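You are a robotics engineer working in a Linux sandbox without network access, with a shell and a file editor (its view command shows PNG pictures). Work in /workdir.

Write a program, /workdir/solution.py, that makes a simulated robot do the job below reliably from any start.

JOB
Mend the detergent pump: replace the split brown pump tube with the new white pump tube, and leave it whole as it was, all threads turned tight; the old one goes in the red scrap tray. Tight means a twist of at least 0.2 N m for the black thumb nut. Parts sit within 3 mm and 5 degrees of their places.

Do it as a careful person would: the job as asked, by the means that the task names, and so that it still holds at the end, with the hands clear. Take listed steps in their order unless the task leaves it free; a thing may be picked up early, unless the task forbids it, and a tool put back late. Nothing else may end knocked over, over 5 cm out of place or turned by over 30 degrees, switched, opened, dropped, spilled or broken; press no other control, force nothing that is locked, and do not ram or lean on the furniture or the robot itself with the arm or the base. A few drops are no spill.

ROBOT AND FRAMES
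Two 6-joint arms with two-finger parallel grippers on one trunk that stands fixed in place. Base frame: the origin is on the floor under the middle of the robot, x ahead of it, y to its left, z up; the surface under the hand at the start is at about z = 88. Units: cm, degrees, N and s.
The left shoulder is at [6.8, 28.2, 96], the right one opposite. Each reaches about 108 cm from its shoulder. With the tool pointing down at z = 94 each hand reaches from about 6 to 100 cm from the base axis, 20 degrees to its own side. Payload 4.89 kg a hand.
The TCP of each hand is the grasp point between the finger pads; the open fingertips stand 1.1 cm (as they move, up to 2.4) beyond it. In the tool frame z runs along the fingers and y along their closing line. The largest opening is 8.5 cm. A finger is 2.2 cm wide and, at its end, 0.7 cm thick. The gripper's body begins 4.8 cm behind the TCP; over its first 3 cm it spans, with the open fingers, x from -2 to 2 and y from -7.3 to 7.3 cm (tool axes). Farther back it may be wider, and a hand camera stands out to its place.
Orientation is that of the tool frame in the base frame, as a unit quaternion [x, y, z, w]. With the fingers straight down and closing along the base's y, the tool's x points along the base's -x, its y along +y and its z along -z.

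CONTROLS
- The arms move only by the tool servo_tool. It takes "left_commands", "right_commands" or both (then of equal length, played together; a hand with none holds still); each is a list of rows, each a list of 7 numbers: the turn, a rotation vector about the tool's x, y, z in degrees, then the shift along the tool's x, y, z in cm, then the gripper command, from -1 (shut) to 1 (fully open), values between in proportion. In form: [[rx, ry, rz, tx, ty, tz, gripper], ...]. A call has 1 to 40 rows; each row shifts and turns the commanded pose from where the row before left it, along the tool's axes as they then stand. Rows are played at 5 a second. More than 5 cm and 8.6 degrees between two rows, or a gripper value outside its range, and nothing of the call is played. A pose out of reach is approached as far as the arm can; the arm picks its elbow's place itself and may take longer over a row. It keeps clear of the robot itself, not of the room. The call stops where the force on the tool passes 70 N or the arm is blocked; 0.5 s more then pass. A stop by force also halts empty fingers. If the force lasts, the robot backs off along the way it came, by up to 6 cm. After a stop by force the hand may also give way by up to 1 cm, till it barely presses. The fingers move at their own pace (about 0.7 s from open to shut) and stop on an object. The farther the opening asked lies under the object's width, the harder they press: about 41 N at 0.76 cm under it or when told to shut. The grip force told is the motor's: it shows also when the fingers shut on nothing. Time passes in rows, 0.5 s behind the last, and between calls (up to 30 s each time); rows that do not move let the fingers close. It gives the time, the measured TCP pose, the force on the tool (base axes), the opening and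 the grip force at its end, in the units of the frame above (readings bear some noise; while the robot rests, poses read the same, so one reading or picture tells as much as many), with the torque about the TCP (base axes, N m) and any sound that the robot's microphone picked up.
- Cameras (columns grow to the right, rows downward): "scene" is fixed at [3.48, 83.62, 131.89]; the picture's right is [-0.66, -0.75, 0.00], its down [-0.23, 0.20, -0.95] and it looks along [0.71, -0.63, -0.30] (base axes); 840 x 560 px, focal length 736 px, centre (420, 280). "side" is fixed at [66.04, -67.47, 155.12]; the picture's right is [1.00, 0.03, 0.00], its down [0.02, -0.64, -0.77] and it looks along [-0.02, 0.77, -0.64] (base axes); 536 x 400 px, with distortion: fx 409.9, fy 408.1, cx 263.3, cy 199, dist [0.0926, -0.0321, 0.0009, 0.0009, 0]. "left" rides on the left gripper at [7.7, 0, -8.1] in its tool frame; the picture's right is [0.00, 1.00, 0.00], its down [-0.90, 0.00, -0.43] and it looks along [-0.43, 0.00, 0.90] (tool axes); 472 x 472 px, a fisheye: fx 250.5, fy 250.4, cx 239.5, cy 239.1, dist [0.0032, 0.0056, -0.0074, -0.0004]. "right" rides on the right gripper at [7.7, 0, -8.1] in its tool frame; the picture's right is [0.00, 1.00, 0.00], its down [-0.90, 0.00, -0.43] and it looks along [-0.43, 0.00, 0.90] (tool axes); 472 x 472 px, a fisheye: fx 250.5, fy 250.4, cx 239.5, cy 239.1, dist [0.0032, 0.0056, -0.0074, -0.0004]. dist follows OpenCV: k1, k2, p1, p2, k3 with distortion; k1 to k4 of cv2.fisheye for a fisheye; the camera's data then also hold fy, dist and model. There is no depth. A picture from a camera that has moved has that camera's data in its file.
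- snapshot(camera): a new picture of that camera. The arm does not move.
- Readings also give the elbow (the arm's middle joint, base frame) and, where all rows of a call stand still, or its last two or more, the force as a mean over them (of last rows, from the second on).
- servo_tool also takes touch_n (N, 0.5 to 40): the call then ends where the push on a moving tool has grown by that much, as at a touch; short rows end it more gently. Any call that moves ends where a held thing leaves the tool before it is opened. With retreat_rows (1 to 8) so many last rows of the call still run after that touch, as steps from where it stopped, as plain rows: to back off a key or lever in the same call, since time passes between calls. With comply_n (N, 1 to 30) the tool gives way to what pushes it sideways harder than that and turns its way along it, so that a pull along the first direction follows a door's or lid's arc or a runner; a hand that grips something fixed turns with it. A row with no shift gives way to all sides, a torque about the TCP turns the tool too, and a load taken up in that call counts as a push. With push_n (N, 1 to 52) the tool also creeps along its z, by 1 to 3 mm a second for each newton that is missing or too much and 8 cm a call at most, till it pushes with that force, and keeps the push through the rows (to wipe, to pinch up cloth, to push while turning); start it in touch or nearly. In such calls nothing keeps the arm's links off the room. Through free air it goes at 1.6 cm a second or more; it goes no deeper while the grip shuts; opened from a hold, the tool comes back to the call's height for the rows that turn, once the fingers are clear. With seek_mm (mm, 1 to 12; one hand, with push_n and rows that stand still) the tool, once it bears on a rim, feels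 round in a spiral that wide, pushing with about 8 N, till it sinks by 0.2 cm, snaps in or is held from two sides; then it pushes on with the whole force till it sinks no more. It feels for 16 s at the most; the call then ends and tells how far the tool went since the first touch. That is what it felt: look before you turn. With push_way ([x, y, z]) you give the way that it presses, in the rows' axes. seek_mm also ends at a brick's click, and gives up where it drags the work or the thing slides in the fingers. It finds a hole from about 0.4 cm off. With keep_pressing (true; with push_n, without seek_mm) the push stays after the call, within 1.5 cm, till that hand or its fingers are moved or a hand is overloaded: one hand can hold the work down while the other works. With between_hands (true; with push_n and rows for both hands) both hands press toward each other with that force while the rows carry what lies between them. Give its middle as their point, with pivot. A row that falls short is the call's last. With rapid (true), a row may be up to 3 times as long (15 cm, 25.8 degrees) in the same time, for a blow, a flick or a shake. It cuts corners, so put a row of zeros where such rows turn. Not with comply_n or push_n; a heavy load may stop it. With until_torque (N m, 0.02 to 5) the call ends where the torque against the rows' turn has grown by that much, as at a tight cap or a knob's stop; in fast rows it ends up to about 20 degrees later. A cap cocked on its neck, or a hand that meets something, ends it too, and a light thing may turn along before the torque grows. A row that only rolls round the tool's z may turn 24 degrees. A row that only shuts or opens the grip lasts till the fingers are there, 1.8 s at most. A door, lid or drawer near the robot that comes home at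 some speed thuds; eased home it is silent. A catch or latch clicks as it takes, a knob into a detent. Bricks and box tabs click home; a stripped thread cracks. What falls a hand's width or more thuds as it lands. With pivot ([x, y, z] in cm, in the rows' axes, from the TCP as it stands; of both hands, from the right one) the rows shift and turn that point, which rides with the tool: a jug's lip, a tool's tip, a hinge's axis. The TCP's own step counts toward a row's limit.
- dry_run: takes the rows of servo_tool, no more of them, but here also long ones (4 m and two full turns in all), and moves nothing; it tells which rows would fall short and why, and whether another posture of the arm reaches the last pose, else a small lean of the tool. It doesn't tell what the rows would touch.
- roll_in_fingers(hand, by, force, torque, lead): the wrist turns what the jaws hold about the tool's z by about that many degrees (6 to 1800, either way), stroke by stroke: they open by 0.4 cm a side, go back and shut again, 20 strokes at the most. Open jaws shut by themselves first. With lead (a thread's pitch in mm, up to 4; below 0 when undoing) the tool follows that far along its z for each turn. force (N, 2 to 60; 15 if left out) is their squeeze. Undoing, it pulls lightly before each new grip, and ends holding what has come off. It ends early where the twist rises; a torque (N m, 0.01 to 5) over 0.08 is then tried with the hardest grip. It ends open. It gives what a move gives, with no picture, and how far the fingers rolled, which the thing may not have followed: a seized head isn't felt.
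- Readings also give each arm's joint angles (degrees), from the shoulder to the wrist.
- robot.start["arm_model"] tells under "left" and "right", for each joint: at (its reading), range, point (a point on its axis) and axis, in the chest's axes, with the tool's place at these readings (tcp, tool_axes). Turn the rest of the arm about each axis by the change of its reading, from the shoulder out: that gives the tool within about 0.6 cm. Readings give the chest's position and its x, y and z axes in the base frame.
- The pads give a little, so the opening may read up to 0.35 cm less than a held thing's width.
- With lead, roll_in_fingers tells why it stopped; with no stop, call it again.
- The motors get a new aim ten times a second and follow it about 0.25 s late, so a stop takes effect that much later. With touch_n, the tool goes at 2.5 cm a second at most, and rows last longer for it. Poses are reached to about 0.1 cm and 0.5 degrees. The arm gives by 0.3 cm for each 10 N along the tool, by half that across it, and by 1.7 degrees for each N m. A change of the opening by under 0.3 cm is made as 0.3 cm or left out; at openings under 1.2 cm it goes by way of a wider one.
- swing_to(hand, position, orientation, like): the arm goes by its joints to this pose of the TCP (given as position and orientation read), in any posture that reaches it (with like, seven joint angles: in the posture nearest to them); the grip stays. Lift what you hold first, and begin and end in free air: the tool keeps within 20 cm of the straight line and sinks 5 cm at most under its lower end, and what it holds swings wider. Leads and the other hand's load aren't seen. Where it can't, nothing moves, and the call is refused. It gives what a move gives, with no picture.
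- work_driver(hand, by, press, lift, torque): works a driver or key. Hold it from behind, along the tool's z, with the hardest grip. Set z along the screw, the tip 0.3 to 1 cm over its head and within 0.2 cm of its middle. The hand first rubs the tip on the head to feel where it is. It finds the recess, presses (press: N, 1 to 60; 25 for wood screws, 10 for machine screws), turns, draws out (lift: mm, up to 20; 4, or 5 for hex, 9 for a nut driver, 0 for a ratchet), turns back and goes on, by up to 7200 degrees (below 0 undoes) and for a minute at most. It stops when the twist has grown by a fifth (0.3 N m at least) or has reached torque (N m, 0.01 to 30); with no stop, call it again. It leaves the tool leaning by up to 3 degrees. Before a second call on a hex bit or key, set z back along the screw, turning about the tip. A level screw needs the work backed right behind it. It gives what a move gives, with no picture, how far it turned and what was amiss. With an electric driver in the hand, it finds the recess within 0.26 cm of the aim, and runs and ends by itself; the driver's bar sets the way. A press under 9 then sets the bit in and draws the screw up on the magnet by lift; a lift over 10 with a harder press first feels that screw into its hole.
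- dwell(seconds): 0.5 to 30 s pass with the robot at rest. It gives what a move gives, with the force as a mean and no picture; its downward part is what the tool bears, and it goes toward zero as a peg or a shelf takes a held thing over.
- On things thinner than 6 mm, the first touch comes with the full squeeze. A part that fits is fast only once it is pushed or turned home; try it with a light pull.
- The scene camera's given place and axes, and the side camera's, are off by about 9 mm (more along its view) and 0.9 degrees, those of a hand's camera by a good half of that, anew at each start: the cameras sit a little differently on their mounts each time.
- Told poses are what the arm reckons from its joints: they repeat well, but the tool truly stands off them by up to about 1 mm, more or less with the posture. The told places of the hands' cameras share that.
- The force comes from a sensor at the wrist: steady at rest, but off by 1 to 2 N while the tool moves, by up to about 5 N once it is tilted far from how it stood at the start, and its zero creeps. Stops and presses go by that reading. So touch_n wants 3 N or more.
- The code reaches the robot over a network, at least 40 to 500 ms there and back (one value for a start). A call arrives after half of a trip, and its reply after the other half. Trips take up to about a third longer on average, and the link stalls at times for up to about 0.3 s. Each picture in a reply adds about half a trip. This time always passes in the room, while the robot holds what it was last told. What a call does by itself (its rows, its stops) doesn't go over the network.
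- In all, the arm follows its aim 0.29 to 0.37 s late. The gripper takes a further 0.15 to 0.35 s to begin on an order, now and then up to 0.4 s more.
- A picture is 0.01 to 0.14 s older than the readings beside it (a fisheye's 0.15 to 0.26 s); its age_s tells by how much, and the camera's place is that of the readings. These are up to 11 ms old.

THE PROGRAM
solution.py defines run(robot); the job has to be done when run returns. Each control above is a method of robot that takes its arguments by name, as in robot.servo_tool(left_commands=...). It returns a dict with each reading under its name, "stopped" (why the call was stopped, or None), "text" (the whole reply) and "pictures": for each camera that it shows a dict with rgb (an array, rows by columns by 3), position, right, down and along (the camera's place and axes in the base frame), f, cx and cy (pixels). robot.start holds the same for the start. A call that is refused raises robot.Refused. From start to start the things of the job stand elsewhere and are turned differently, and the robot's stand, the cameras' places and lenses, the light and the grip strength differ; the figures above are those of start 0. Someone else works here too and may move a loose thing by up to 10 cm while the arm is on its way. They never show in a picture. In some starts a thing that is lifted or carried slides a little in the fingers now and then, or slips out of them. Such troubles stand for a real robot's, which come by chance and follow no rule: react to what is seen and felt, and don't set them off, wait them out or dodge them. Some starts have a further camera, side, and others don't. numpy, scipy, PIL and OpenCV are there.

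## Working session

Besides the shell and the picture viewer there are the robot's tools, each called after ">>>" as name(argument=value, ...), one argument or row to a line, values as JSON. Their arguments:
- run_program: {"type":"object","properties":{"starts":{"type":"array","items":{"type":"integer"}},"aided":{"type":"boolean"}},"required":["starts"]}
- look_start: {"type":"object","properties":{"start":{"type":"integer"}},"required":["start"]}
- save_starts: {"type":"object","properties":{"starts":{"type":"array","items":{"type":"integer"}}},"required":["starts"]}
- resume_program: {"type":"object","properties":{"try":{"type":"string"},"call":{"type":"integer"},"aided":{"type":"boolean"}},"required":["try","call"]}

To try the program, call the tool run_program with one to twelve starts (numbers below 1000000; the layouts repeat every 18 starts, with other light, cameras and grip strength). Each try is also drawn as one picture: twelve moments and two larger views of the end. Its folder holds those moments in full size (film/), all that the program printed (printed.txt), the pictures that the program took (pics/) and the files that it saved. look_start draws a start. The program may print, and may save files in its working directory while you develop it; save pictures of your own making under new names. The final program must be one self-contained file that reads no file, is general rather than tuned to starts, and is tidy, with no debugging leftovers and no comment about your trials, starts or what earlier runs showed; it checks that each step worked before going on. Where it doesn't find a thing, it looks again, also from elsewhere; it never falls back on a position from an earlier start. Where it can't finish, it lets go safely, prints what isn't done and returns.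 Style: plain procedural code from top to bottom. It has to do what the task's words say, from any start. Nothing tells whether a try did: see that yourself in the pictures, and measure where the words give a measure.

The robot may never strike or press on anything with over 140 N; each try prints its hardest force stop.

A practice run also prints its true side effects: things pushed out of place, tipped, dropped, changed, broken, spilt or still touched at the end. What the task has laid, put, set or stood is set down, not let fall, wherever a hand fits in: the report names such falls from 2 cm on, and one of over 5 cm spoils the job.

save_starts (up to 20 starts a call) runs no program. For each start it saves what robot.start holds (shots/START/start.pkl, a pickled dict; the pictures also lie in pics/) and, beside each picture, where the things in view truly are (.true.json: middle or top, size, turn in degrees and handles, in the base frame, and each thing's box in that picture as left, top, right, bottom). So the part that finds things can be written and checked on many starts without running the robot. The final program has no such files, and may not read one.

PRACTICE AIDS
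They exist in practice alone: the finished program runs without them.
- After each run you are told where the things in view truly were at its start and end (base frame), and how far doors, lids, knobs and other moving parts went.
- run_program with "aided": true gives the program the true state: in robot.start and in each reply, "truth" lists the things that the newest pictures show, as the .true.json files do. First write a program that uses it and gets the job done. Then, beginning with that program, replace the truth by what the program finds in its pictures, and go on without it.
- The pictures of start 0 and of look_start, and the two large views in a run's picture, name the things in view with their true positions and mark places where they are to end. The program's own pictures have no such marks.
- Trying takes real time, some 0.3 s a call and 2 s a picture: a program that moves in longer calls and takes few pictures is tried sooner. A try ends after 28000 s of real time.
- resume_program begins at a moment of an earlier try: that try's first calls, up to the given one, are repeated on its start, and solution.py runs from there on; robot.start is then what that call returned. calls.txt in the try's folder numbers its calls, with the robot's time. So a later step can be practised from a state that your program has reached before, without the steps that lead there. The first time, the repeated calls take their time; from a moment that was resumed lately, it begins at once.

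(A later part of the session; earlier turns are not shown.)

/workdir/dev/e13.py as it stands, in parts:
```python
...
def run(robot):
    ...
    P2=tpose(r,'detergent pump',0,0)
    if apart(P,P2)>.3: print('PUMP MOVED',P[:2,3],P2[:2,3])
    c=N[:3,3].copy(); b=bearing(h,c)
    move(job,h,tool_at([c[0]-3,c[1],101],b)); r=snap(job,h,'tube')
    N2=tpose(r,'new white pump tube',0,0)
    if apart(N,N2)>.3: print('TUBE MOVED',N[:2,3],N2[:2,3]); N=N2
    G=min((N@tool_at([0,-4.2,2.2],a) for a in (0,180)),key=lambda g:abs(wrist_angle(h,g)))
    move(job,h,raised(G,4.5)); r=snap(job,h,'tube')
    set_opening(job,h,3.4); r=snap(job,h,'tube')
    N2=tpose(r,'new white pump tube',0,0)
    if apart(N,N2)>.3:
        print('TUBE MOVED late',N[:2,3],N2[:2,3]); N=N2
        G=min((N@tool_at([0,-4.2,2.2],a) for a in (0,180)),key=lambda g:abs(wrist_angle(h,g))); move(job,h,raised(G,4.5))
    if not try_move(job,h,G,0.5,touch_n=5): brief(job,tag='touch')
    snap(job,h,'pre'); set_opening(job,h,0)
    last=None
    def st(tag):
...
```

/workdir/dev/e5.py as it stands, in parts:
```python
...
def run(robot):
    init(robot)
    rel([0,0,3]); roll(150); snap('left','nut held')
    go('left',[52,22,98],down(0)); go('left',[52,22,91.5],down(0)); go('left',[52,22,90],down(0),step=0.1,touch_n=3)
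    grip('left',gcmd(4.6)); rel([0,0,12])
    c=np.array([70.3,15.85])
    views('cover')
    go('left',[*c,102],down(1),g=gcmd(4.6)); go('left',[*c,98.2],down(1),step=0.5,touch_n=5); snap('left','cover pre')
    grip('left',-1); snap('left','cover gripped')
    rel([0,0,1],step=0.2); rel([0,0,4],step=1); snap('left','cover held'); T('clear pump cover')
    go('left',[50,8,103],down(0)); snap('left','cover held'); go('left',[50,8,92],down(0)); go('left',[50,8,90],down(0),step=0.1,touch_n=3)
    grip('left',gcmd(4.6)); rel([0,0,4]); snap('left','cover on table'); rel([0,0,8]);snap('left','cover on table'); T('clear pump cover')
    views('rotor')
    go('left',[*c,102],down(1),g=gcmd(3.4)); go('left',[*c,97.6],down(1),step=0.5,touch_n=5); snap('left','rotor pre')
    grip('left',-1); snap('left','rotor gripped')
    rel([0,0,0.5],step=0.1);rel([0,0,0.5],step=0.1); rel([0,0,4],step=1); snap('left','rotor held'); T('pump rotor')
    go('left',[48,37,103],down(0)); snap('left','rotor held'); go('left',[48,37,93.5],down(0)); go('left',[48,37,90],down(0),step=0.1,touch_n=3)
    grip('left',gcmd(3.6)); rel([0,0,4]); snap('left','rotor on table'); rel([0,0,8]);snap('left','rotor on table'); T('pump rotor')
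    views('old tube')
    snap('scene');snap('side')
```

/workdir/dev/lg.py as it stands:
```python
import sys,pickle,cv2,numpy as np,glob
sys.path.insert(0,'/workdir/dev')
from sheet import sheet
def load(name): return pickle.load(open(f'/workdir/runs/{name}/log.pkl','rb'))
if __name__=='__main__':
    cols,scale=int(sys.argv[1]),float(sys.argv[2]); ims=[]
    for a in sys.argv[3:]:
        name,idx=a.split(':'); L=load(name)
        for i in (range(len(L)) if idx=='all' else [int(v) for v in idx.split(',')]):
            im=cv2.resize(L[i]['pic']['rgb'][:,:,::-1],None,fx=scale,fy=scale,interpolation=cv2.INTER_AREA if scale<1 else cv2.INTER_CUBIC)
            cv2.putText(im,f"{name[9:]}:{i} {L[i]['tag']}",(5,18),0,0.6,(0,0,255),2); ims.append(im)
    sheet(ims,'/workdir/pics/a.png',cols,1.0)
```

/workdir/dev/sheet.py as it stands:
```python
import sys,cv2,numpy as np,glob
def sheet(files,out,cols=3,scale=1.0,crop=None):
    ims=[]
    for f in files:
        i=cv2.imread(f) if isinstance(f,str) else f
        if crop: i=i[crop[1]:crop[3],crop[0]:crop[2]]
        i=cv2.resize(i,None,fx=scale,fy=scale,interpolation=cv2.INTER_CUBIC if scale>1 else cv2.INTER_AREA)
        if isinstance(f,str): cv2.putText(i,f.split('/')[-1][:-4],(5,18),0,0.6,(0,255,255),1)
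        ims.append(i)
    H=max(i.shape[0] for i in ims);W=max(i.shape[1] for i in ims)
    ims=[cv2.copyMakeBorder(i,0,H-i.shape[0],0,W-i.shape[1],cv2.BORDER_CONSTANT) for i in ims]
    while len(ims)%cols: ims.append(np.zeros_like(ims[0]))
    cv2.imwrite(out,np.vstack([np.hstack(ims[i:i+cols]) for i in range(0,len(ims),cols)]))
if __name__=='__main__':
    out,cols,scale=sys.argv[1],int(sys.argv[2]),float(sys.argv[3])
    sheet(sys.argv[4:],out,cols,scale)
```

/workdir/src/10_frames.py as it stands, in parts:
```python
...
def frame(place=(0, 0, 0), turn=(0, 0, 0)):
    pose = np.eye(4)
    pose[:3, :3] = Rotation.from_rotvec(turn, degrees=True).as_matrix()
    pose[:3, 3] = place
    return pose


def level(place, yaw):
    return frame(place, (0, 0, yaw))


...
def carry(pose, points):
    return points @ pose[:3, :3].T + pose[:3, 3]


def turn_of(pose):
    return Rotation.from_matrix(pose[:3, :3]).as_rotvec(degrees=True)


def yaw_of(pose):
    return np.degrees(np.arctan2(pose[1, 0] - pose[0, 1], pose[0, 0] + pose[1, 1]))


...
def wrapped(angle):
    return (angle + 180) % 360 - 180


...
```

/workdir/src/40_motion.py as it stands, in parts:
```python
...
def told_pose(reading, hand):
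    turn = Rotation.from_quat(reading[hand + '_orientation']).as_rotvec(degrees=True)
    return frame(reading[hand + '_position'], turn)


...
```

View /workdir/pics/a.png

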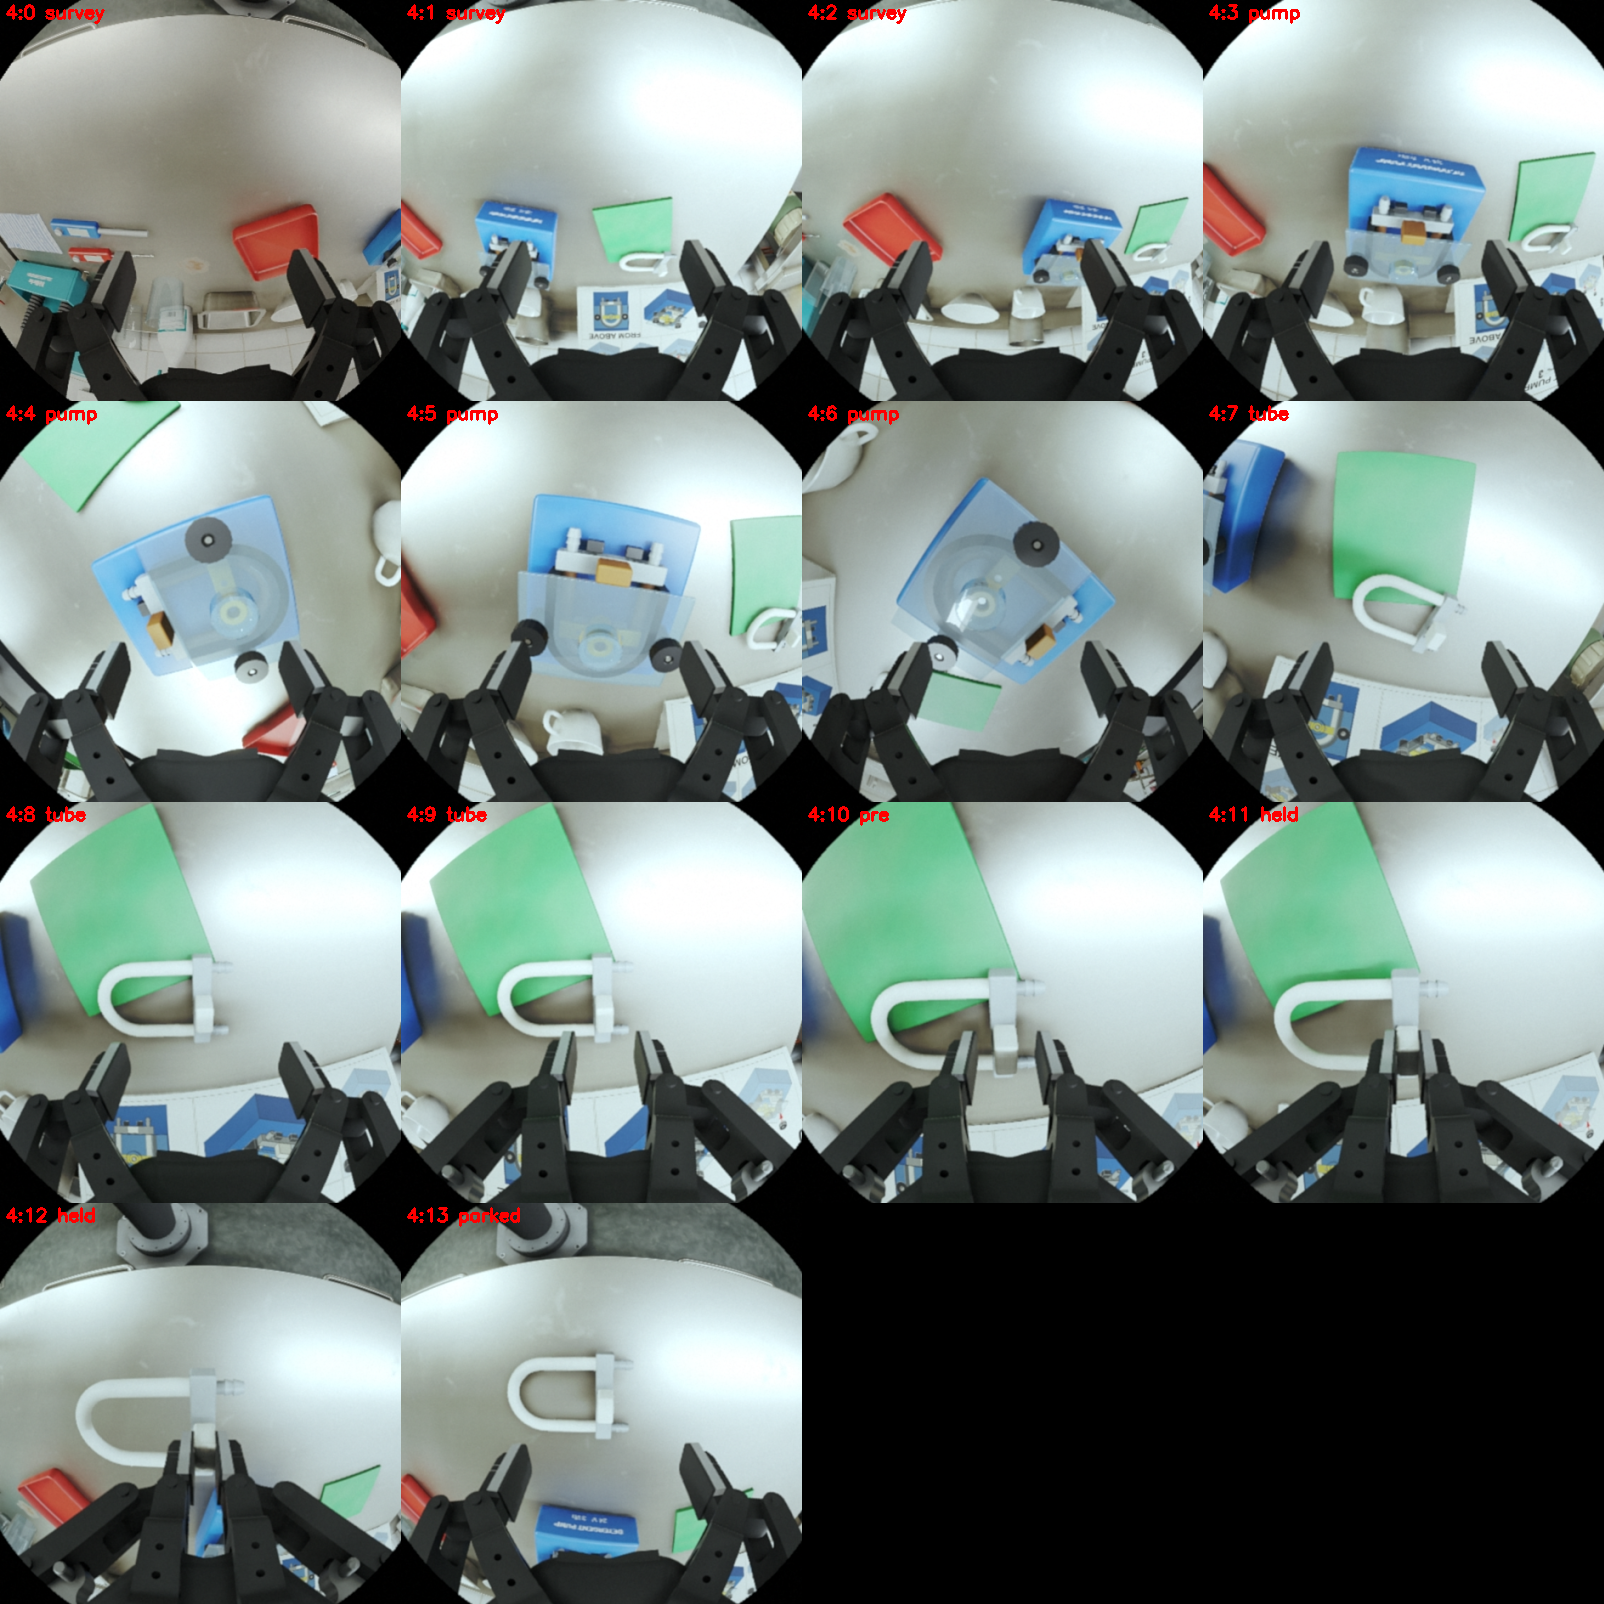

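```bash
cd /workdir; cat > src/20_shapes.py <<'EOF'
# ---------------------------------------------------------------- shapes of the things
# A piece is a pair: samples of its edges (point, direction, radius of the rounding, whose sign
# picks the side) and a function that is below zero inside it.

def samples(points, directions, rounding):
    edges = np.c_[points, directions, np.full(len(points), float(rounding))]
    return np.r_[edges, edges * [1, 1, 1, 1, 1, 1, -1]] if rounding else edges


def line(a, b, rounding=0):
    run = np.subtract(b, a, dtype=float)
    count = int(norm(run) / 0.4) + 1
    shares = (np.arange(count)[:, None] + 0.5) / count
    return samples(a + shares * run, np.tile(run / norm(run), (count, 1)), rounding)


def arc(x, y, z, radius, span=360, rounding=0):
    count = int(np.radians(span) * (radius / 0.4 + 1))
    a = np.radians(span) * (np.arange(count) + 0.5) / count
    return samples(np.c_[x + radius * np.cos(a), y + radius * np.sin(a), z + 0 * a],
                   np.c_[-np.sin(a), np.cos(a), 0 * a], rounding)


def u_line(radius, end, z, rounding=0):
    legs = [line((x, end, z), (x, 0, z), rounding) for x in (-radius, radius)]
    return np.concatenate([arc(0, 0, z, radius, 180, rounding), *legs])


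def u_radius(p):
    return np.hypot(p[..., 0], np.maximum(p[..., 1], 0))


def block(xs, ys, zs, rounding=0):
    ends = np.sort([xs, ys, zs], axis=1) + [rounding, -rounding]
    corners = np.array(list(np.ndindex(2, 2, 2)))
    edges = [line(ends[range(3), a], ends[range(3), b], rounding)
             for a in corners for b in corners if (b - a).sum() == 1 == abs(b - a).sum()]

    def depth(p):
        out = abs(p - ends.mean(1)) - np.ptp(ends, axis=1) / 2
        return norm(np.maximum(out, 0), axis=-1) + np.minimum(out.max(-1), 0) - rounding
    return np.concatenate(edges), depth


def peg(x, radius, low, high):
    edges = np.r_[arc(x, 0, low, radius), arc(x, 0, high, radius), line((x, 0, low), (x, 0, high), radius)]
    return edges, lambda p: np.maximum.reduce([np.hypot(p[..., 0] - x, p[..., 1]) - radius, low - p[..., 2], p[..., 2] - high])


def u_wall(inner, outer, end, low, high):
    edges = np.concatenate([u_line(r, end, z) for r in (inner, outer) for z in (low, high)])
    return edges, lambda p: np.maximum.reduce([inner - u_radius(p), u_radius(p) - outer, end - p[..., 1], low - p[..., 2], p[..., 2] - high])


def u_hose(radius, end, z, thickness):
    return u_line(radius, end, z, thickness), lambda p: np.maximum(np.hypot(u_radius(p) - radius, p[..., 2] - z) - thickness, end - p[..., 1])


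def drawn(*edges):
    """A piece that hides nothing."""
    return np.concatenate(edges), None


def rim(x, y, z):
    corners = [(x, y, z), (-x, y, z), (-x, -y, z), (x, -y, z)]
    return np.concatenate([line(corners[i - 1], corners[i]) for i in range(4)])


def shape(pieces, colour, spots, repeat=360):
    """spots are points of that colour; the shape looks the same after a turn by repeat degrees."""
    return SimpleNamespace(edges=np.concatenate([edges for edges, _ in pieces]), solids=[s for _, s in pieces if s],
                           colour=colour, spots=np.array(spots, float), repeat=repeat)


COLOURS = {  # ranges of hue, saturation and value
    'blue': [((95, 70, 50), (122, 255, 255))],
    'red': [((0, 110, 60), (10, 255, 255)), ((170, 110, 60), (180, 255, 255))],
    'brown': [((5, 70, 35), (26, 255, 255))],
    'yellow': [((20, 90, 70), (40, 255, 255))],
    'black': [((0, 0, 0), (180, 255, 115))],
    'white': [((0, 0, 110), (180, 55, 255))],
    'clear': [((0, 0, 60), (180, 110, 255))],
}
TUBE_PIECES = [u_hose(3.0, -4.72, 0.56, 0.54), block((-3.98, 3.98), (-6.13, -4.72), (0, 1.23)),
               block((-1.09, 1.09), (-6.08, -4.92), (1.0, 3.44), 0.15)]
TUBE_SPOTS = [*u_line(3.0, -4.5, 0.6)[::4, :3], (-0.5, -5.5, 3.3), (0.5, -5.5, 3.3)]
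SHAPES = {
    'pump': shape([block((-6.58, 6.58), (-9.97, 5.57), (0.23, 5.2), 0.5), u_wall(3.65, 4.4, -4.6, 5.2, 7.2)]
                  + [piece for s in (-1, 1) for piece in (peg(5.2 * s, 0.83, 5.2, 7.2), peg(5.2 * s, 0.29, 7.2, 9.0),
                                                          block((0.83 * s, 2.0 * s), (-7.08, -6.16), (5.2, 6.0)))],
                  'blue', [(x, -9, 5) for x in (-5.5, -2, 2, 5.5)] + [(x, y, 5) for x in (-5.5, 5.5) for y in (-7.5, -6)]),
    'old tube': shape(TUBE_PIECES, 'brown', TUBE_SPOTS),
    'new tube': shape(TUBE_PIECES, 'white', TUBE_SPOTS),
    'rotor': shape([peg(0, 0.94, 0, 3.2), drawn(arc(0, 0, 3.2, 0.41)), block((-3.3, 3.3), (-0.76, 0.76), (1.35, 1.6))],
                   'yellow', [(x, 0, 1.6) for x in (-2.8, -2.3, 2.3, 2.8)] + [(0, y, 3.2) for y in (-0.7, 0.7)], 180),
    'cover': shape([drawn(rim(6.42, 4.61, 0.35), arc(0, 0, 2.2, 1.56))], 'clear', rim(5, 3, 0.4)[::8, :3], 180),
    'nut': shape([peg(0, 1.31, 0.43, 1.5), drawn(arc(0, 0, 1.5, 0.3))], 'black', arc(0, 0, 1.5, 0.85)[::2, :3], 0),
    'tray': shape([drawn(rim(7.5, 8.5, 2.7), rim(6.9, 7.9, 2.7))], 'red', rim(5.5, 6.5, 1.5)[::8, :3], 180),
}


EOF
cat > src/30_seeing.py <<'EOF'
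# ---------------------------------------------------------------- finding shapes in a hand camera's picture
# A scene is a list of (shape, pose) pairs.

MOUNT = frame((7.7, 0, -8.1)) @ frame(turn=(0, -25.5, 0)) @ frame(turn=(0, 0, 90))


def camera_of(view):
    return view.tool @ view.mount


def pixels(view, points):
    p = carry(inv(camera_of(view)), points)
    off = np.hypot(p[..., 0], p[..., 1]) + 1e-9
    angle, lens = np.arctan2(off, p[..., 2]), view.lens
    scale = angle * np.polyval([*lens['dist'][::-1], 1], angle ** 2) / off
    return np.stack([lens['cx'] + lens['f'] * scale * p[..., 0], lens['cy'] + lens['fy'] * scale * p[..., 1]], -1)


def sample(image, at):
    return cv2.remap(image, at.astype(np.float32), None, cv2.INTER_LINEAR)


def make_view(picture, tool, mount, opening):
    view = SimpleNamespace(rgb=picture['rgb'].astype(np.float32), hsv=cv2.cvtColor(picture['rgb'], cv2.COLOR_RGB2HSV),
                           lens=picture, tool=tool, mount=mount, opening=opening)
    view.field = np.zeros(view.rgb.shape[:2], np.uint8)
    view.field[6:-6, 6:-6] = 1
    view.field[np.hypot(*(np.indices(view.field.shape) - view.field.shape[0] / 2)) > 255] = 0
    view.clear = view.field.copy()
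    half, tip = opening / 2, 2.5 - 1.3 * (opening / 8.5) ** 3
    gripper = [block((-3, 3), (-7.5, 7.5), (-5, -4.2))]
    for s in (-1, 1):
        gripper += [block((-1.3, 1.3), (s * (half - 0.1), s * (half + 1.1)), (-3, tip)),
                    block((-1.5, 1.5), (s * (half - 0.1), s * (half + 2.2)), (-3, tip - 3)),
                    block((-2.1, 2.1), (s * min(half - 0.1, 1.5), s * 7.5), (-5, tip - 4.6))]
    for edges, _ in gripper:
        cv2.fillConvexPoly(view.clear, cv2.convexHull(pixels(view, carry(tool, edges[:, :3])).astype(np.int32)), 0)
    return view


def colour_mask(view, colour):
    return np.float32(sum(cv2.inRange(view.hsv, low, high) > 0 for low, high in COLOURS[colour]))


def edge_directions(image):
    """Per pixel, the doubled angle of the edge's normal as a vector; short where the edge is faint."""
    gx, gy = (cv2.Sobel(image, -1, *order, scale=1 / 8) for order in ((1, 0), (0, 1)))
    tensor = np.dstack([(gx * gx - gy * gy).mean(2), (2 * gx * gy).mean(2)])
    return tensor / (norm(tensor, axis=2, keepdims=True) + 5)


def outline(edges, pose, eye):
    """Where the edges of a shape at this pose are seen from the eye."""
    points, along, rounding = carry(pose, edges[:, :3]), edges[:, 3:6] @ pose[:3, :3].T, edges[:, 6:]
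    across = np.cross(along, points - eye)
    distance = norm(across, axis=1, keepdims=True) + 1e-9
    across, sine = across / distance, np.clip(rounding / distance, -0.9, 0.9)
    return points + rounding * (across * np.sqrt(1 - sine ** 2) - sine * np.cross(across, along)), along


def hidden(points, eye, scene):
    way = (eye - points) / norm(eye - points, axis=1, keepdims=True)
    rays = points[:, None] + way[:, None] * np.r_[0, 0.08, 0.16, np.arange(0.3, 9, 0.2)][:, None]
    covered = np.zeros(len(points), bool)
    for thing, pose in scene:
        local = carry(inv(pose), rays)
        for depth in thing.solids:
            covered |= (depth(local) < -0.015).any(1)
    return covered


def in_picture(view, points):
    """Which points are in the picture and not behind the gripper."""
    at = pixels(view, points)[None]
    local = carry(inv(view.tool), points)
    between_fingers = (abs(local[:, 1]) < view.opening / 2 - 0.15) & (local[:, 2] > -2)
    return np.where(between_fingers, sample(view.field, at)[0], sample(view.clear, at)[0]) > 0


def edges_of(scene):
    return np.concatenate([np.c_[carry(pose, t.edges[:, :3]), t.edges[:, 3:6] @ pose[:3, :3].T, t.edges[:, 6]] for t, pose in scene])


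def placed(scene, pose):
    return [(thing, pose @ offset) for thing, offset in scene]


def seen_edges(view, edges, pose):
    """Pixels of the edges and their normals in the picture."""
    points, along = outline(edges, pose, camera_of(view)[:3, 3])
    at = pixels(view, points)
    normal = (pixels(view, points + 0.01 * along) - at)[:, ::-1] * [1, -1]
    return at, normal / (norm(normal, axis=1, keepdims=True) + 1e-9)


def nearest_edge(view, at, normal, reach):
    """How far along each normal the likeliest edge of the picture lies; nan where there is none."""
    steps = np.arange(-reach - 1.5, reach + 1.6, 0.5)
    across = at[:, None] + normal[:, None] * steps[:, None]
    profile = sum(sample(view.rgb, across + shift * normal[:, None, ::-1] * [1, -1]) for shift in (-1.2, 0, 1.2)) / 3
    slope = np.sqrt(((profile[:, 2:] - profile[:, :-2]) ** 2).mean(2))
    slope = (slope[:, 2:] + 2 * slope[:, 1:-1] + slope[:, :-2]) / 4
    before, here, after, steps = slope[:, :-2], slope[:, 1:-1], slope[:, 2:], steps[3:-3]
    peak = steps + 0.25 * (before - after) / np.minimum(before - 2 * here + after, -1e-6)
    merit = (here >= before) * (here > after) * (here > 2.5) * np.sqrt(here) * np.exp(-1.4 * (steps / reach) ** 2)
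    best = np.arange(len(at)), merit.argmax(1)
    return np.where(merit[best] > 0, peak[best], np.nan)


def fit(view, scene, pose, spread, reach=0.4, others=()):
    """Move the scene from this pose till its edges lie on the picture's.

    spread tells how far it may shift along and turn about its own axes, reach how far off an edge may be
    at first. Gives the pose and, as match, the share of the visible edges that the picture bears out.
    """
    eye, all_edges, spread = camera_of(view)[:3, 3], edges_of(scene), np.array(spread, float)
    reach *= view.lens['f'] / norm(pose[:3, 3] - eye)
    change, found = np.zeros(6), pose
    for turn, span in enumerate(np.geomspace(max(reach, 2), 2, 8).tolist() + [2, 2]):
        if turn % 4 == 0:
            points, along = outline(all_edges, found, eye)
            facing = norm(np.cross(along, points - eye), axis=1) > 0.25 * norm(points - eye, axis=1)
            exposed = facing & ~hidden(points, eye, placed(scene, found))
            visible = exposed & in_picture(view, points) & ~hidden(points, eye, others)
            edges = all_edges[visible]
            if len(edges) < 10:
                return SimpleNamespace(pose=pose, match=0.0, shown=0.0, colour=0.0)
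        at, normal = seen_edges(view, edges, found)
        off = nearest_edge(view, at, normal, span)
        nudged = [pose @ frame(*(change + 1e-3 * d).reshape(2, 3)) for d in np.eye(6)]
        slopes = np.array([((pixels(view, outline(edges, p, eye)[0]) - at) * normal).sum(1) / 1e-3 for p in nudged]).T
        weight, off, step = np.isfinite(off) / (0.3 * span) ** 2, np.nan_to_num(off), np.zeros(6)
        for _ in range(3):
            weighted = slopes.T * weight / (1 + ((off - slopes @ step) / (span / 3)) ** 2)
            step = np.linalg.solve(weighted @ slopes + np.diag(spread ** -2), weighted @ off - change / spread ** 2)
        change = change + step
        found = pose @ frame(*change.reshape(2, 3))
    at, normal = seen_edges(view, edges, found)
    doubled = np.c_[normal[:, 0] ** 2 - normal[:, 1] ** 2, 2 * normal.prod(1)]
    aligned = (sample(edge_directions(view.rgb), at[None])[0] * doubled).sum(1) > 0.35
    match = np.mean(aligned & (abs(nearest_edge(view, at, normal, 2)) < 1.2))
    main, offset = scene[0]
    spots = carry(found @ offset, main.spots)
    colours = sample(colour_mask(view, main.colour), pixels(view, spots)[None])[0][in_picture(view, spots)]
    return SimpleNamespace(pose=found, match=match, shown=visible.sum() / exposed.sum(), colour=colours.sum() / max(len(colours), 1))


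def search(view, scene, centre, radius, count=4):
    """The likeliest upright poses of the scene at the centre's height, within radius of it.

    The picture is laid flat at each height at which the scene has edges, and its plan is slid over them.
    """
    main, offset = scene[0]
    eye = np.array([0, 0, 40.0])
    points, along = outline(edges_of(scene), np.eye(4), eye)
    keep = np.flatnonzero((abs(along[:, 2]) < 0.5) & ~hidden(points, eye, scene))
    keep = keep[::len(keep) // 130 + 1]
    points, along, spots = points[keep], along[keep], carry(offset, main.spots)
    size = norm(np.r_[points, spots][:, :2], axis=1).max()
    cell = max(0.18, size / 40)
    inner, margin = 2 * int(radius / cell) + 1, int(size / cell) + 2
    axis = (np.arange(inner + 2 * margin) - margin - inner // 2) * cell
    x, y = np.meshgrid(centre[0] + axis, centre[1] + axis)
    smooth, mask = cv2.GaussianBlur(view.rgb, (0, 0), 0.8), colour_mask(view, main.colour)
    heights, spot_heights = np.round(points[:, 2] * 2) / 2, np.round(spots[:, 2])
    response, coloured = {}, {}
    for height in {*heights, *spot_heights}:
        at = pixels(view, np.dstack([x, y, 0 * x + centre[2] + height]))
        clear = cv2.erode(sample(view.clear, at), np.ones((3, 3)))
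        coloured[height] = sample(mask, at) * clear * np.float32(0.5 / len(spots))
        directions = cv2.GaussianBlur(edge_directions(sample(smooth, at)) * clear[..., None], (0, 0), 1) / len(points)
        response[height] = [directions @ np.float32([np.cos(a), np.sin(a)]) for a in np.arange(12) * np.pi / 6]
    best, best_yaw = np.full((inner, inner), -1, np.float32), np.zeros((inner, inner))
    for yaw in np.arange(0, main.repeat or 1, np.degrees(2 * cell / size)):
        bins = np.round((np.degrees(np.arctan2(along[:, 1], along[:, 0])) + yaw + 90) / 15).astype(int) % 12
        layers = [response[h][b] for h, b in zip(heights, bins)] + [coloured[h] for h in spot_heights]
        shifts = np.round(carry(level((0, 0, 0), yaw), np.r_[points, spots])[:, :2] / cell).astype(int) + margin
        score = np.zeros_like(best)
        for layer, (i, j) in zip(layers, shifts):
            score += layer[j:j + inner, i:i + inner]
        best_yaw[score > best] = yaw
        best = np.maximum(best, score)
    poses = []
    for _ in range(count):
        j, i = np.unravel_index(best.argmax(), best.shape)
        poses.append(level((x[0, i + margin], y[j + margin, 0], centre[2]), best_yaw[j, i]))
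        cv2.circle(best, (int(i), int(j)), int(1 / cell), -1, -1)
    return poses


EOF
cat > dev/vt.py <<'EOF'
import sys,time,glob; sys.path.insert(0,'/workdir/dev')
exec(''.join(open(f).read() for f in sorted(glob.glob('/workdir/src/[1-4]*.py'))))
from lg import load
from sheet import sheet
np.set_printoptions(precision=2,suppress=True,linewidth=200)
I=np.eye(4)
def view_of(e,K=I):
    pic=e['pic']; h=e['cam']
    C=np.eye(4); C[:3,:3]=Rotation.from_matrix(np.stack([pic['right'],pic['down'],pic['along']],1)).as_matrix()
    T=C@inv(MOUNT); T[:3,3]=e['reading'][h+'_position']
    return make_view(pic,T,MOUNT@K,e['reading'][h+'_opening'])
def tr(e,name,dy=0,dz=0):
    t=[t for t in e['truth'] if t['name']==name and 'centre' in t]
    return level(t[0]['centre'],t[0]['yaw'])@frame((0,-dy,-dz)) if t else None
def overlay(view,scene=None,pose=None,others=(),sc=2,size=None,tag='',mask=False):
    im=cv2.resize(view.rgb[:,:,::-1].astype(np.uint8),None,fx=sc,fy=sc,interpolation=cv2.INTER_CUBIC)
    if mask:
        cs,_=cv2.findContours(cv2.resize(view.clear,None,fx=sc,fy=sc,interpolation=0),cv2.RETR_LIST,cv2.CHAIN_APPROX_SIMPLE); cv2.drawContours(im,cs,-1,(255,0,255),1)
    if scene:
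        eye=camera_of(view)[:3,3]; E=edges_of(scene); P,_=outline(E,pose,eye)
        E=E[~hidden(P,eye,placed(scene,pose)+list(others))&in_picture(view,P)]
        if len(E):
          at,n=seen_edges(view,E,pose); off=nearest_edge(view,at,n,2)
          for p,nn,o in zip(at,n,off):
            q=(p+.5)*sc-.5; t=nn[::-1]*[1,-1]*sc*.6
            cv2.line(im,tuple(int(round(v*16)) for v in q-t),tuple(int(round(v*16)) for v in q+t),(0,255,0) if abs(o)<1.2 else (0,0,255),1,cv2.LINE_AA,4)
          if size:
            c=(at.max(0)+at.min(0))/2; h=np.ptp(at,axis=0).max()/2+12; b=(np.clip([*(c-h),*(c+h)],0,472)*sc).astype(int)
            im=im[b[1]:b[3],b[0]:b[2]]
    if size: im=cv2.resize(im,(size,size),interpolation=cv2.INTER_AREA)
    cv2.putText(im,tag,(4,16),0,0.5,(0,0,255),1)
    return im
S=SHAPES
FULL=[(S['pump'],I),(S['old tube'],frame((0,0,5.2))),(S['cover'],frame((0,0,7.2))),(S['nut'],frame((5.2,0,7.6))),(S['nut'],frame((-5.2,0,7.6)))]
EOF
cat > dev/t1.py <<'EOF'
from vt import *
print(MOUNT)
L=load('016_start4'); ims=[]
for i in (2,5,9,12):
    ims.append(overlay(view_of(L[i]),mask=True,sc=1))
sheet(ims,'/workdir/pics/a.png',2,1.5)
for s in range(1,7):
    L=load(f'016_start{s}')
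    for i in range(1,7):
        v=view_of(L[i]); T=tr(L[5],'detergent pump',-2.2,4.5); t=time.time()
        c=search(v,FULL,[*v.tool[:2,3]+[10*(i<4),0],88],35 if i<4 else 14,1)[0]; t1=time.time()
        f=fit(v,FULL,c,[1,1,.7,1,1,3],0.6)
        print(s,i,'search',(inv(T)@c)[:2,3],'%.1f'%wrapped(yaw_of(c)-yaw_of(T)),'fit',(inv(T)@f.pose)[:3,3],turn_of(inv(T)@f.pose),'m%.2f s%.2f c%.2f'%(f.match,f.shown,f.colour),'%.1fs %.1fs'%(t1-t,time.time()-t1))
EOF
cd dev; python t1.py
```

```text
[[ 0.   -0.9  -0.43  7.7 ]
 [ 1.    0.    0.    0.  ]
 [ 0.   -0.43  0.9  -8.1 ]
 [ 0.    0.    0.    1.  ]]
1 1 search [-12.03 -11.13] 120.6 fit [-11.86 -10.39  -0.14] [  0.43  -3.56 119.4 ] m0.19 s0.96 c0.86 0.6s 0.2s
1 2 search [ -6.57 -13.82] 146.3 fit [ -6.36 -13.99   0.17] [ -1.55  -1.91 148.52] m0.13 s0.93 c0.87 0.5s 0.2s
1 3 search [ 1.14 -0.04] -10.3 fit [ 1.    0.14 -0.02] [ 1.09  0.57 -8.41] m0.27 s0.91 c0.88 0.6s 0.2s
1 4 search [-0.09  0.06] -7.4 fit [-0.6   0.06  0.05] [ 0.59  3.42 -4.88] m0.25 s0.98 c0.41 0.2s 0.2s
1 5 search [ 0.59 -0.52] -1.7 fit [ 0.58 -0.32 -0.39] [ 0.23  0.18 -0.28] m0.69 s0.97 c1.00 0.2s 0.2s
1 6 search [0.22 0.82] -4.5 fit [ 0.07  0.66 -0.35] [-0.09  0.16 -0.45] m0.71 s0.95 c0.88 0.2s 0.2s
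2 1 search [  4.54 -14.94] -150.7 fit [  4.44 -15.12   0.16] [   1.02   -0.13 -149.49] m0.21 s0.81 c1.00 0.5s 0.2s
2 2 search [10.87 -9.58] -139.2 fit [10.55 -9.07 -0.21] [  -1.97    1.81 -139.41] m0.23 s0.93 c0.83 0.6s 0.2s
2 3 search [ 0.53 -0.73] -1.7 fit [ 0.24 -0.35 -0.28] [-0.66  1.   -0.79] m0.36 s0.96 c0.71 0.6s 0.2s
2 4 search [-0.47  0.43] 4.0 fit [ 0.07  0.43 -0.51] [ 2.25 -0.85  1.73] m0.34 s0.96 c0.88 0.2s 0.2s
2 5 search [-0.02  0.81] -1.7 fit [-0.47  0.56  0.08] [ 1.08  2.18 -0.32] m0.39 s0.96 c0.88 0.2s 0.2s
2 6 search [-0.25  0.24] 1.2 fit [0.05 0.53 0.27] [ 1.67 -2.05  0.83] m0.28 s0.98 c0.44 0.2s 0.2s
3 1 search [  0.   -18.53] -173.8 fit [  0.54 -16.93  -0.85] [   5.14   -0.57 -172.9 ] m0.25 s1.00 c1.00 0.5s 0.2s
3 2 search [  5.62 -15.09] -142.3 fit [  5.83 -15.17   0.15] [   0.09   -2.52 -142.07] m0.26 s0.89 c1.00 0.6s 0.2s
3 3 search [-0.02 -0.54] -2.0 fit [-0.39  0.16 -0.26] [ 0.53 -0.01 -0.36] m0.75 s0.92 c1.00 0.5s 0.2s
3 4 search [-0.04  0.23] -2.0 fit [ 0.2   0.24 -0.49] [ 0.06 -0.6  -0.25] m0.70 s0.96 c1.00 0.2s 0.2s
3 5 search [-0.13 -0.17] -2.0 fit [-0.42  0.05 -0.49] [ 0.48  0.35 -0.16] m0.72 s0.94 c1.00 0.2s 0.2s
3 6 search [0.07 0.01] -2.0 fit [ 0.06 -0.35 -0.51] [-0.51  0.37 -0.29] m0.71 s0.98 c0.61 0.2s 0.2s
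4 1 search [-0.09 -0.31] -0.2 fit [ 0.25 -0.19  0.07] [ 0.12 -0.42  0.28] m0.73 s0.36 c1.00 0.5s 0.2s
4 2 search [-1.13 -8.89] 100.1 fit [-1.14 -8.68  0.15] [ 1.43  1.32 98.97] m0.25 s0.74 c1.00 0.5s 0.2s
4 3 search [-0.11 -0.57] 2.7 fit [ 0.08 -0.39  0.11] [ 0.21 -0.43  0.27] m0.65 s0.90 c1.00 0.5s 0.2s
4 4 search [-0.16  0.12] -3.0 fit [-0.27 -0.06  0.13] [-1.05 -0.29  0.04] m0.72 s0.96 c0.62 0.2s 0.2s
4 5 search [ 0.25 -0.4 ] -0.2 fit [ 0.16 -0.45  0.23] [-0.11 -0.52  0.3 ] m0.70 s0.91 c0.75 0.2s 0.2s
4 6 search [0.36 0.24] 2.7 fit [0.28 0.2  0.24] [0.17 0.32 0.26] m0.70 s0.97 c1.00 0.2s 0.2s
5 1 search [-1.09 -2.  ] -83.7 fit [ 0.31 -1.54 -0.79] [  1.8   -0.12 -80.57] m0.20 s0.73 c1.00 0.5s 0.2s
5 2 search [ 0.38 -0.43] -0.7 fit [ 0.44 -0.7   0.17] [-0.16 -0.39  0.13] m0.68 s0.99 c1.00 0.5s 0.2s
5 3 search [ 0.06 -0.71] -0.7 fit [ 0.16 -0.76  0.1 ] [ 0.   -0.19 -0.2 ] m0.64 s0.94 c1.00 0.5s 0.2s
5 4 search [-0.37  0.1 ] 2.2 fit [-0.65  0.14  0.24] [-0.14  0.52  0.03] m0.67 s0.98 c0.29 0.2s 0.2s
5 5 search [ 0.02 -0.38] 2.2 fit [ 0.09 -0.68  0.24] [-0.25 -0.15  0.38] m0.68 s0.97 c1.00 0.2s 0.2s
5 6 search [0.41 0.68] -0.7 fit [0.43 0.4  0.28] [ 0.5  -0.2   0.36] m0.70 s0.95 c1.00 0.2s 0.2s
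6 1 search [ -6.36 -15.79] 140.9 fit [ -6.5  -15.94   0.14] [  1.85  -1.69 141.03] m0.19 s1.00 c1.00 0.6s 0.2s
6 2 search [-0.16 -3.7 ] 1.5 fit [ 0.08 -5.52  1.11] [ 0.24 -0.29 -1.34] m0.30 s0.30 c0.75 0.6s 0.2s
6 3 search [-0.14  0.67] -1.4 fit [-0.16 -0.24  1.02] [ 0.7  -0.17 -0.48] m0.64 s0.84 c1.00 0.5s 0.2s
6 4 search [0.38 0.2 ] -1.4 fit [-0.13  0.25  0.99] [-0.44 -0.42 -0.5 ] m0.71 s0.94 c0.88 0.2s 0.2s
6 5 search [-0.12  0.55] -1.4 fit [0.75 0.01 0.45] [-0.19 -6.73 -2.67] m0.41 s0.90 c0.88 0.2s 0.2s
6 6 search [-0.45 -0.61] 1.5 fit [-0.41 -0.46  0.39] [-1.61  2.12 -0.79] m0.38 s0.94 c0.62 0.2s 0.2s
```

View /workdir/pics/a.png

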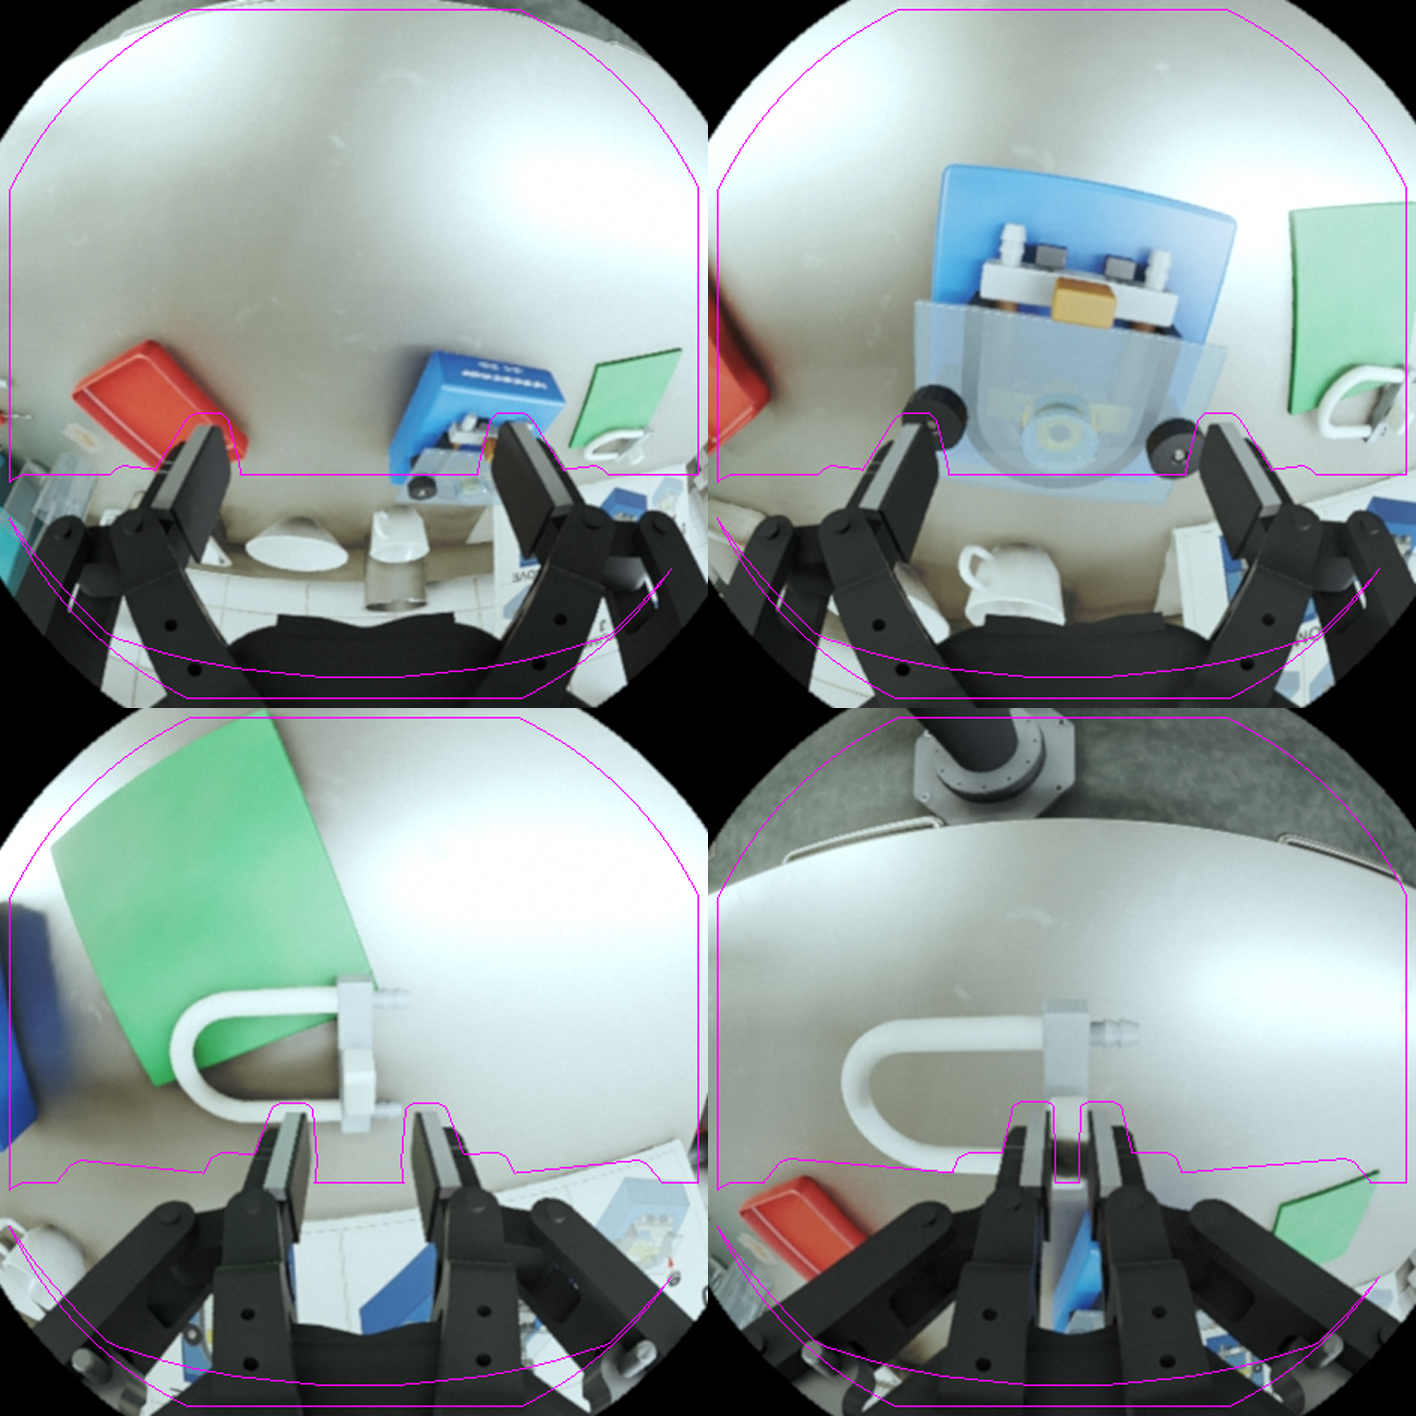

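```bash
cd /workdir; python - <<'EOF'
import re
p='src/30_seeing.py'; s=open(p).read()
a=s.index("    half, tip = opening / 2"); b=s.index("    return view\n")
s=s[:a]+'''    half, tip = opening / 2, 2.5 - 1.3 * (opening / 8.5) ** 3
    for y in np.arange(-7.5, 7.5, 0.1):
        out = abs(y + 0.05) - half
        end = -4.4 if out < -2.6 else tip - 4.6 if out < -0.15 else tip if out < 1.1 else tip - 2.2 - 0.5 * out
        corners = [(x, y + dy, z) for x in (-1.4, 1.4) for dy in (0, 0.1) for z in (-9, -5, end)]
        cv2.fillConvexPoly(view.clear, cv2.convexHull(pixels(view, carry(tool, np.array(corners))).astype(np.int32)), 0)
'''+s[b:]
open(p,'w').write(s)
EOF
cat > dev/t1.py <<'EOF'
from vt import *
L=load('016_start4'); ims=[]
for i in (2,5,9,12):
    ims.append(overlay(view_of(L[i]),mask=True,sc=1))
sheet(ims,'/workdir/pics/a.png',4,0.8)
for s in range(1,7):
    L=load(f'016_start{s}')
    for i in range(1,7):
        v=view_of(L[i]); T=tr(L[5],'detergent pump',-2.2,4.5); t=time.time()
        F=[]
        for dz in (-1.2,-.6,0,.6,1.2):
            c=search(v,FULL,[*v.tool[:2,3]+[10*(i<4),0],88+dz],35 if i<4 else 14,1)[0]
            F.append(fit(v,FULL,c,[1,1,.7,1,1,3],0.5))
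        f=max(F,key=lambda f:f.match)
        print(s,i,np.array([f.match for f in F]),'fit',(inv(T)@f.pose)[:3,3],turn_of(inv(T)@f.pose),'m%.2f s%.2f c%.2f'%(f.match,f.shown,f.colour),'%.1fs'%(time.time()-t))
EOF
cd dev; python t1.py
```

```text
1 1 [0.26 0.2  0.2  0.17 0.2 ] fit [-9.29 -8.59 -1.64] [  2.08  -4.93 118.33] m0.26 s0.97 c0.99 3.7s
1 2 [0.23 0.26 0.23 0.28 0.28] fit [ 0.54 -9.96  1.24] [  1.31  -0.22 -90.22] m0.28 s0.74 c0.75 4.0s
1 3 [0.64 0.64 0.64 0.64 0.22] fit [ 0.76 -0.17 -0.29] [ 0.58 -0.03 -0.41] m0.64 s0.99 c1.00 3.8s
1 4 [0.66 0.66 0.66 0.25 0.18] fit [-0.5  -0.31 -0.4 ] [-0.17 -0.15 -0.63] m0.66 s0.98 c0.39 1.9s
1 5 [0.69 0.68 0.69 0.31 0.25] fit [ 0.58 -0.32 -0.39] [ 0.22  0.18 -0.27] m0.69 s0.98 c1.00 2.0s
1 6 [0.71 0.71 0.71 0.29 0.19] fit [ 0.07  0.66 -0.35] [-0.11  0.17 -0.44] m0.71 s0.96 c0.88 1.8s
2 1 [0.24 0.22 0.22 0.21 0.21] fit [-27.25 -13.81  -0.36] [  -1.92    2.35 -121.17] m0.24 s0.85 c0.86 3.5s
2 2 [0.19 0.26 0.22 0.32 0.2 ] fit [ 0.78 -5.64  0.39] [-0.74 -0.22 89.41] m0.32 s0.69 c0.90 4.1s
2 3 [0.7  0.7  0.37 0.26 0.23] fit [-0.57  0.73 -0.99] [-0.04  0.52 -0.28] m0.70 s0.99 c1.00 4.2s
2 4 [0.77 0.77 0.78 0.27 0.17] fit [ 0.6   0.11 -1.15] [ 0.27  0.11 -0.31] m0.78 s0.98 c0.88 2.1s
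2 5 [0.76 0.46 0.38 0.31 0.21] fit [-0.29  0.38 -1.17] [-0.24  0.04 -0.11] m0.76 s0.99 c0.75 2.0s
2 6 [0.75 0.76 0.27 0.24 0.25] fit [-0.11 -0.59 -1.16] [-0.19 -0.26 -0.02] m0.76 s0.99 c0.43 2.0s
3 1 [0.25 0.24 0.23 0.24 0.21] fit [  0.01 -16.42  -0.65] [  -0.9     0.34 -175.17] m0.25 s0.97 c1.00 4.1s
3 2 [0.62 0.62 0.62 0.62 0.48] fit [-0.57  0.51 -0.25] [ 0.84  0.62 -0.37] m0.62 s0.85 c1.00 4.0s
3 3 [0.75 0.75 0.75 0.47 0.25] fit [-0.4   0.15 -0.27] [ 0.48  0.03 -0.35] m0.75 s1.00 c1.00 4.0s
3 4 [0.7  0.7  0.7  0.7  0.28] fit [ 0.2   0.24 -0.49] [ 0.06 -0.6  -0.24] m0.70 s0.97 c1.00 1.9s
3 5 [0.23 0.72 0.72 0.38 0.28] fit [-0.42  0.05 -0.49] [ 0.48  0.35 -0.16] m0.72 s0.96 c1.00 1.8s
3 6 [0.71 0.72 0.72 0.37 0.27] fit [ 0.06 -0.35 -0.51] [-0.5   0.38 -0.29] m0.72 s0.98 c0.61 1.9s
4 1 [0.28 0.7  0.6  0.62 0.55] fit [ 0.23 -0.2   0.07] [ 0.09 -0.26  0.34] m0.70 s0.49 c1.00 3.6s
4 2 [0.3  0.27 0.25 0.23 0.53] fit [ 0.76 -1.74  0.66] [ 0.85 -0.59  2.04] m0.53 s0.61 c1.00 3.6s
4 3 [0.27 0.66 0.66 0.66 0.66] fit [ 0.07 -0.38  0.1 ] [ 0.23 -0.39  0.29] m0.66 s1.00 c1.00 3.5s
4 4 [0.32 0.72 0.72 0.72 0.35] fit [-0.27 -0.06  0.13] [-1.04 -0.29  0.04] m0.72 s0.97 c0.62 1.8s
4 5 [0.2  0.19 0.7  0.7  0.16] fit [ 0.17 -0.45  0.22] [-0.11 -0.55  0.3 ] m0.70 s0.93 c0.75 1.8s
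4 6 [0.33 0.7  0.7  0.7  0.35] fit [0.28 0.2  0.24] [0.18 0.32 0.26] m0.70 s0.96 c1.00 1.8s
5 1 [0.28 0.24 0.25 0.24 0.26] fit [-24.87  45.81  -2.01] [ -3.66   1.45 -22.5 ] m0.28 s0.85 c0.96 3.4s
5 2 [0.48 0.68 0.68 0.68 0.44] fit [ 0.44 -0.7   0.17] [-0.15 -0.39  0.12] m0.68 s0.99 c1.00 3.5s
5 3 [0.32 0.66 0.66 0.66 0.25] fit [ 0.16 -0.75  0.1 ] [ 0.   -0.17 -0.17] m0.66 s0.99 c1.00 3.4s
5 4 [0.24 0.67 0.67 0.67 0.67] fit [-0.64  0.14  0.24] [-0.14  0.52  0.03] m0.67 s0.98 c0.29 1.9s
5 5 [0.2  0.69 0.69 0.69 0.32] fit [ 0.09 -0.68  0.24] [-0.25 -0.14  0.39] m0.69 s0.98 c1.00 1.9s
5 6 [0.49 0.7  0.7  0.7  0.22] fit [0.43 0.4  0.28] [ 0.5  -0.19  0.36] m0.70 s0.96 c1.00 1.9s
6 1 [0.19 0.17 0.19 0.19 0.18] fit [ -6.54 -15.95   0.19] [  2.39  -2.04 141.07] m0.19 s1.00 c1.00 3.5s
6 2 [0.26 0.29 0.23 0.18 0.28] fit [ 0.29 -4.3  -0.28] [ 0.78 -0.7  -1.33] m0.29 s0.56 c0.88 3.4s
6 3 [0.2  0.35 0.42 0.63 0.63] fit [-0.16 -0.23  1.01] [ 0.7  -0.16 -0.52] m0.63 s1.00 c1.00 3.7s
6 4 [0.17 0.29 0.71 0.71 0.71] fit [-0.14  0.25  0.98] [-0.45 -0.41 -0.49] m0.71 s0.96 c0.88 1.7s
6 5 [0.18 0.14 0.17 0.7  0.7 ] fit [-0.25 -0.06  1.01] [ 0.5  -0.16 -0.54] m0.70 s0.90 c0.88 1.7s
6 6 [0.14 0.25 0.38 0.65 0.65] fit [ 0.05 -0.    0.97] [-0.22  0.55 -0.59] m0.65 s0.94 c0.62 1.8s
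```

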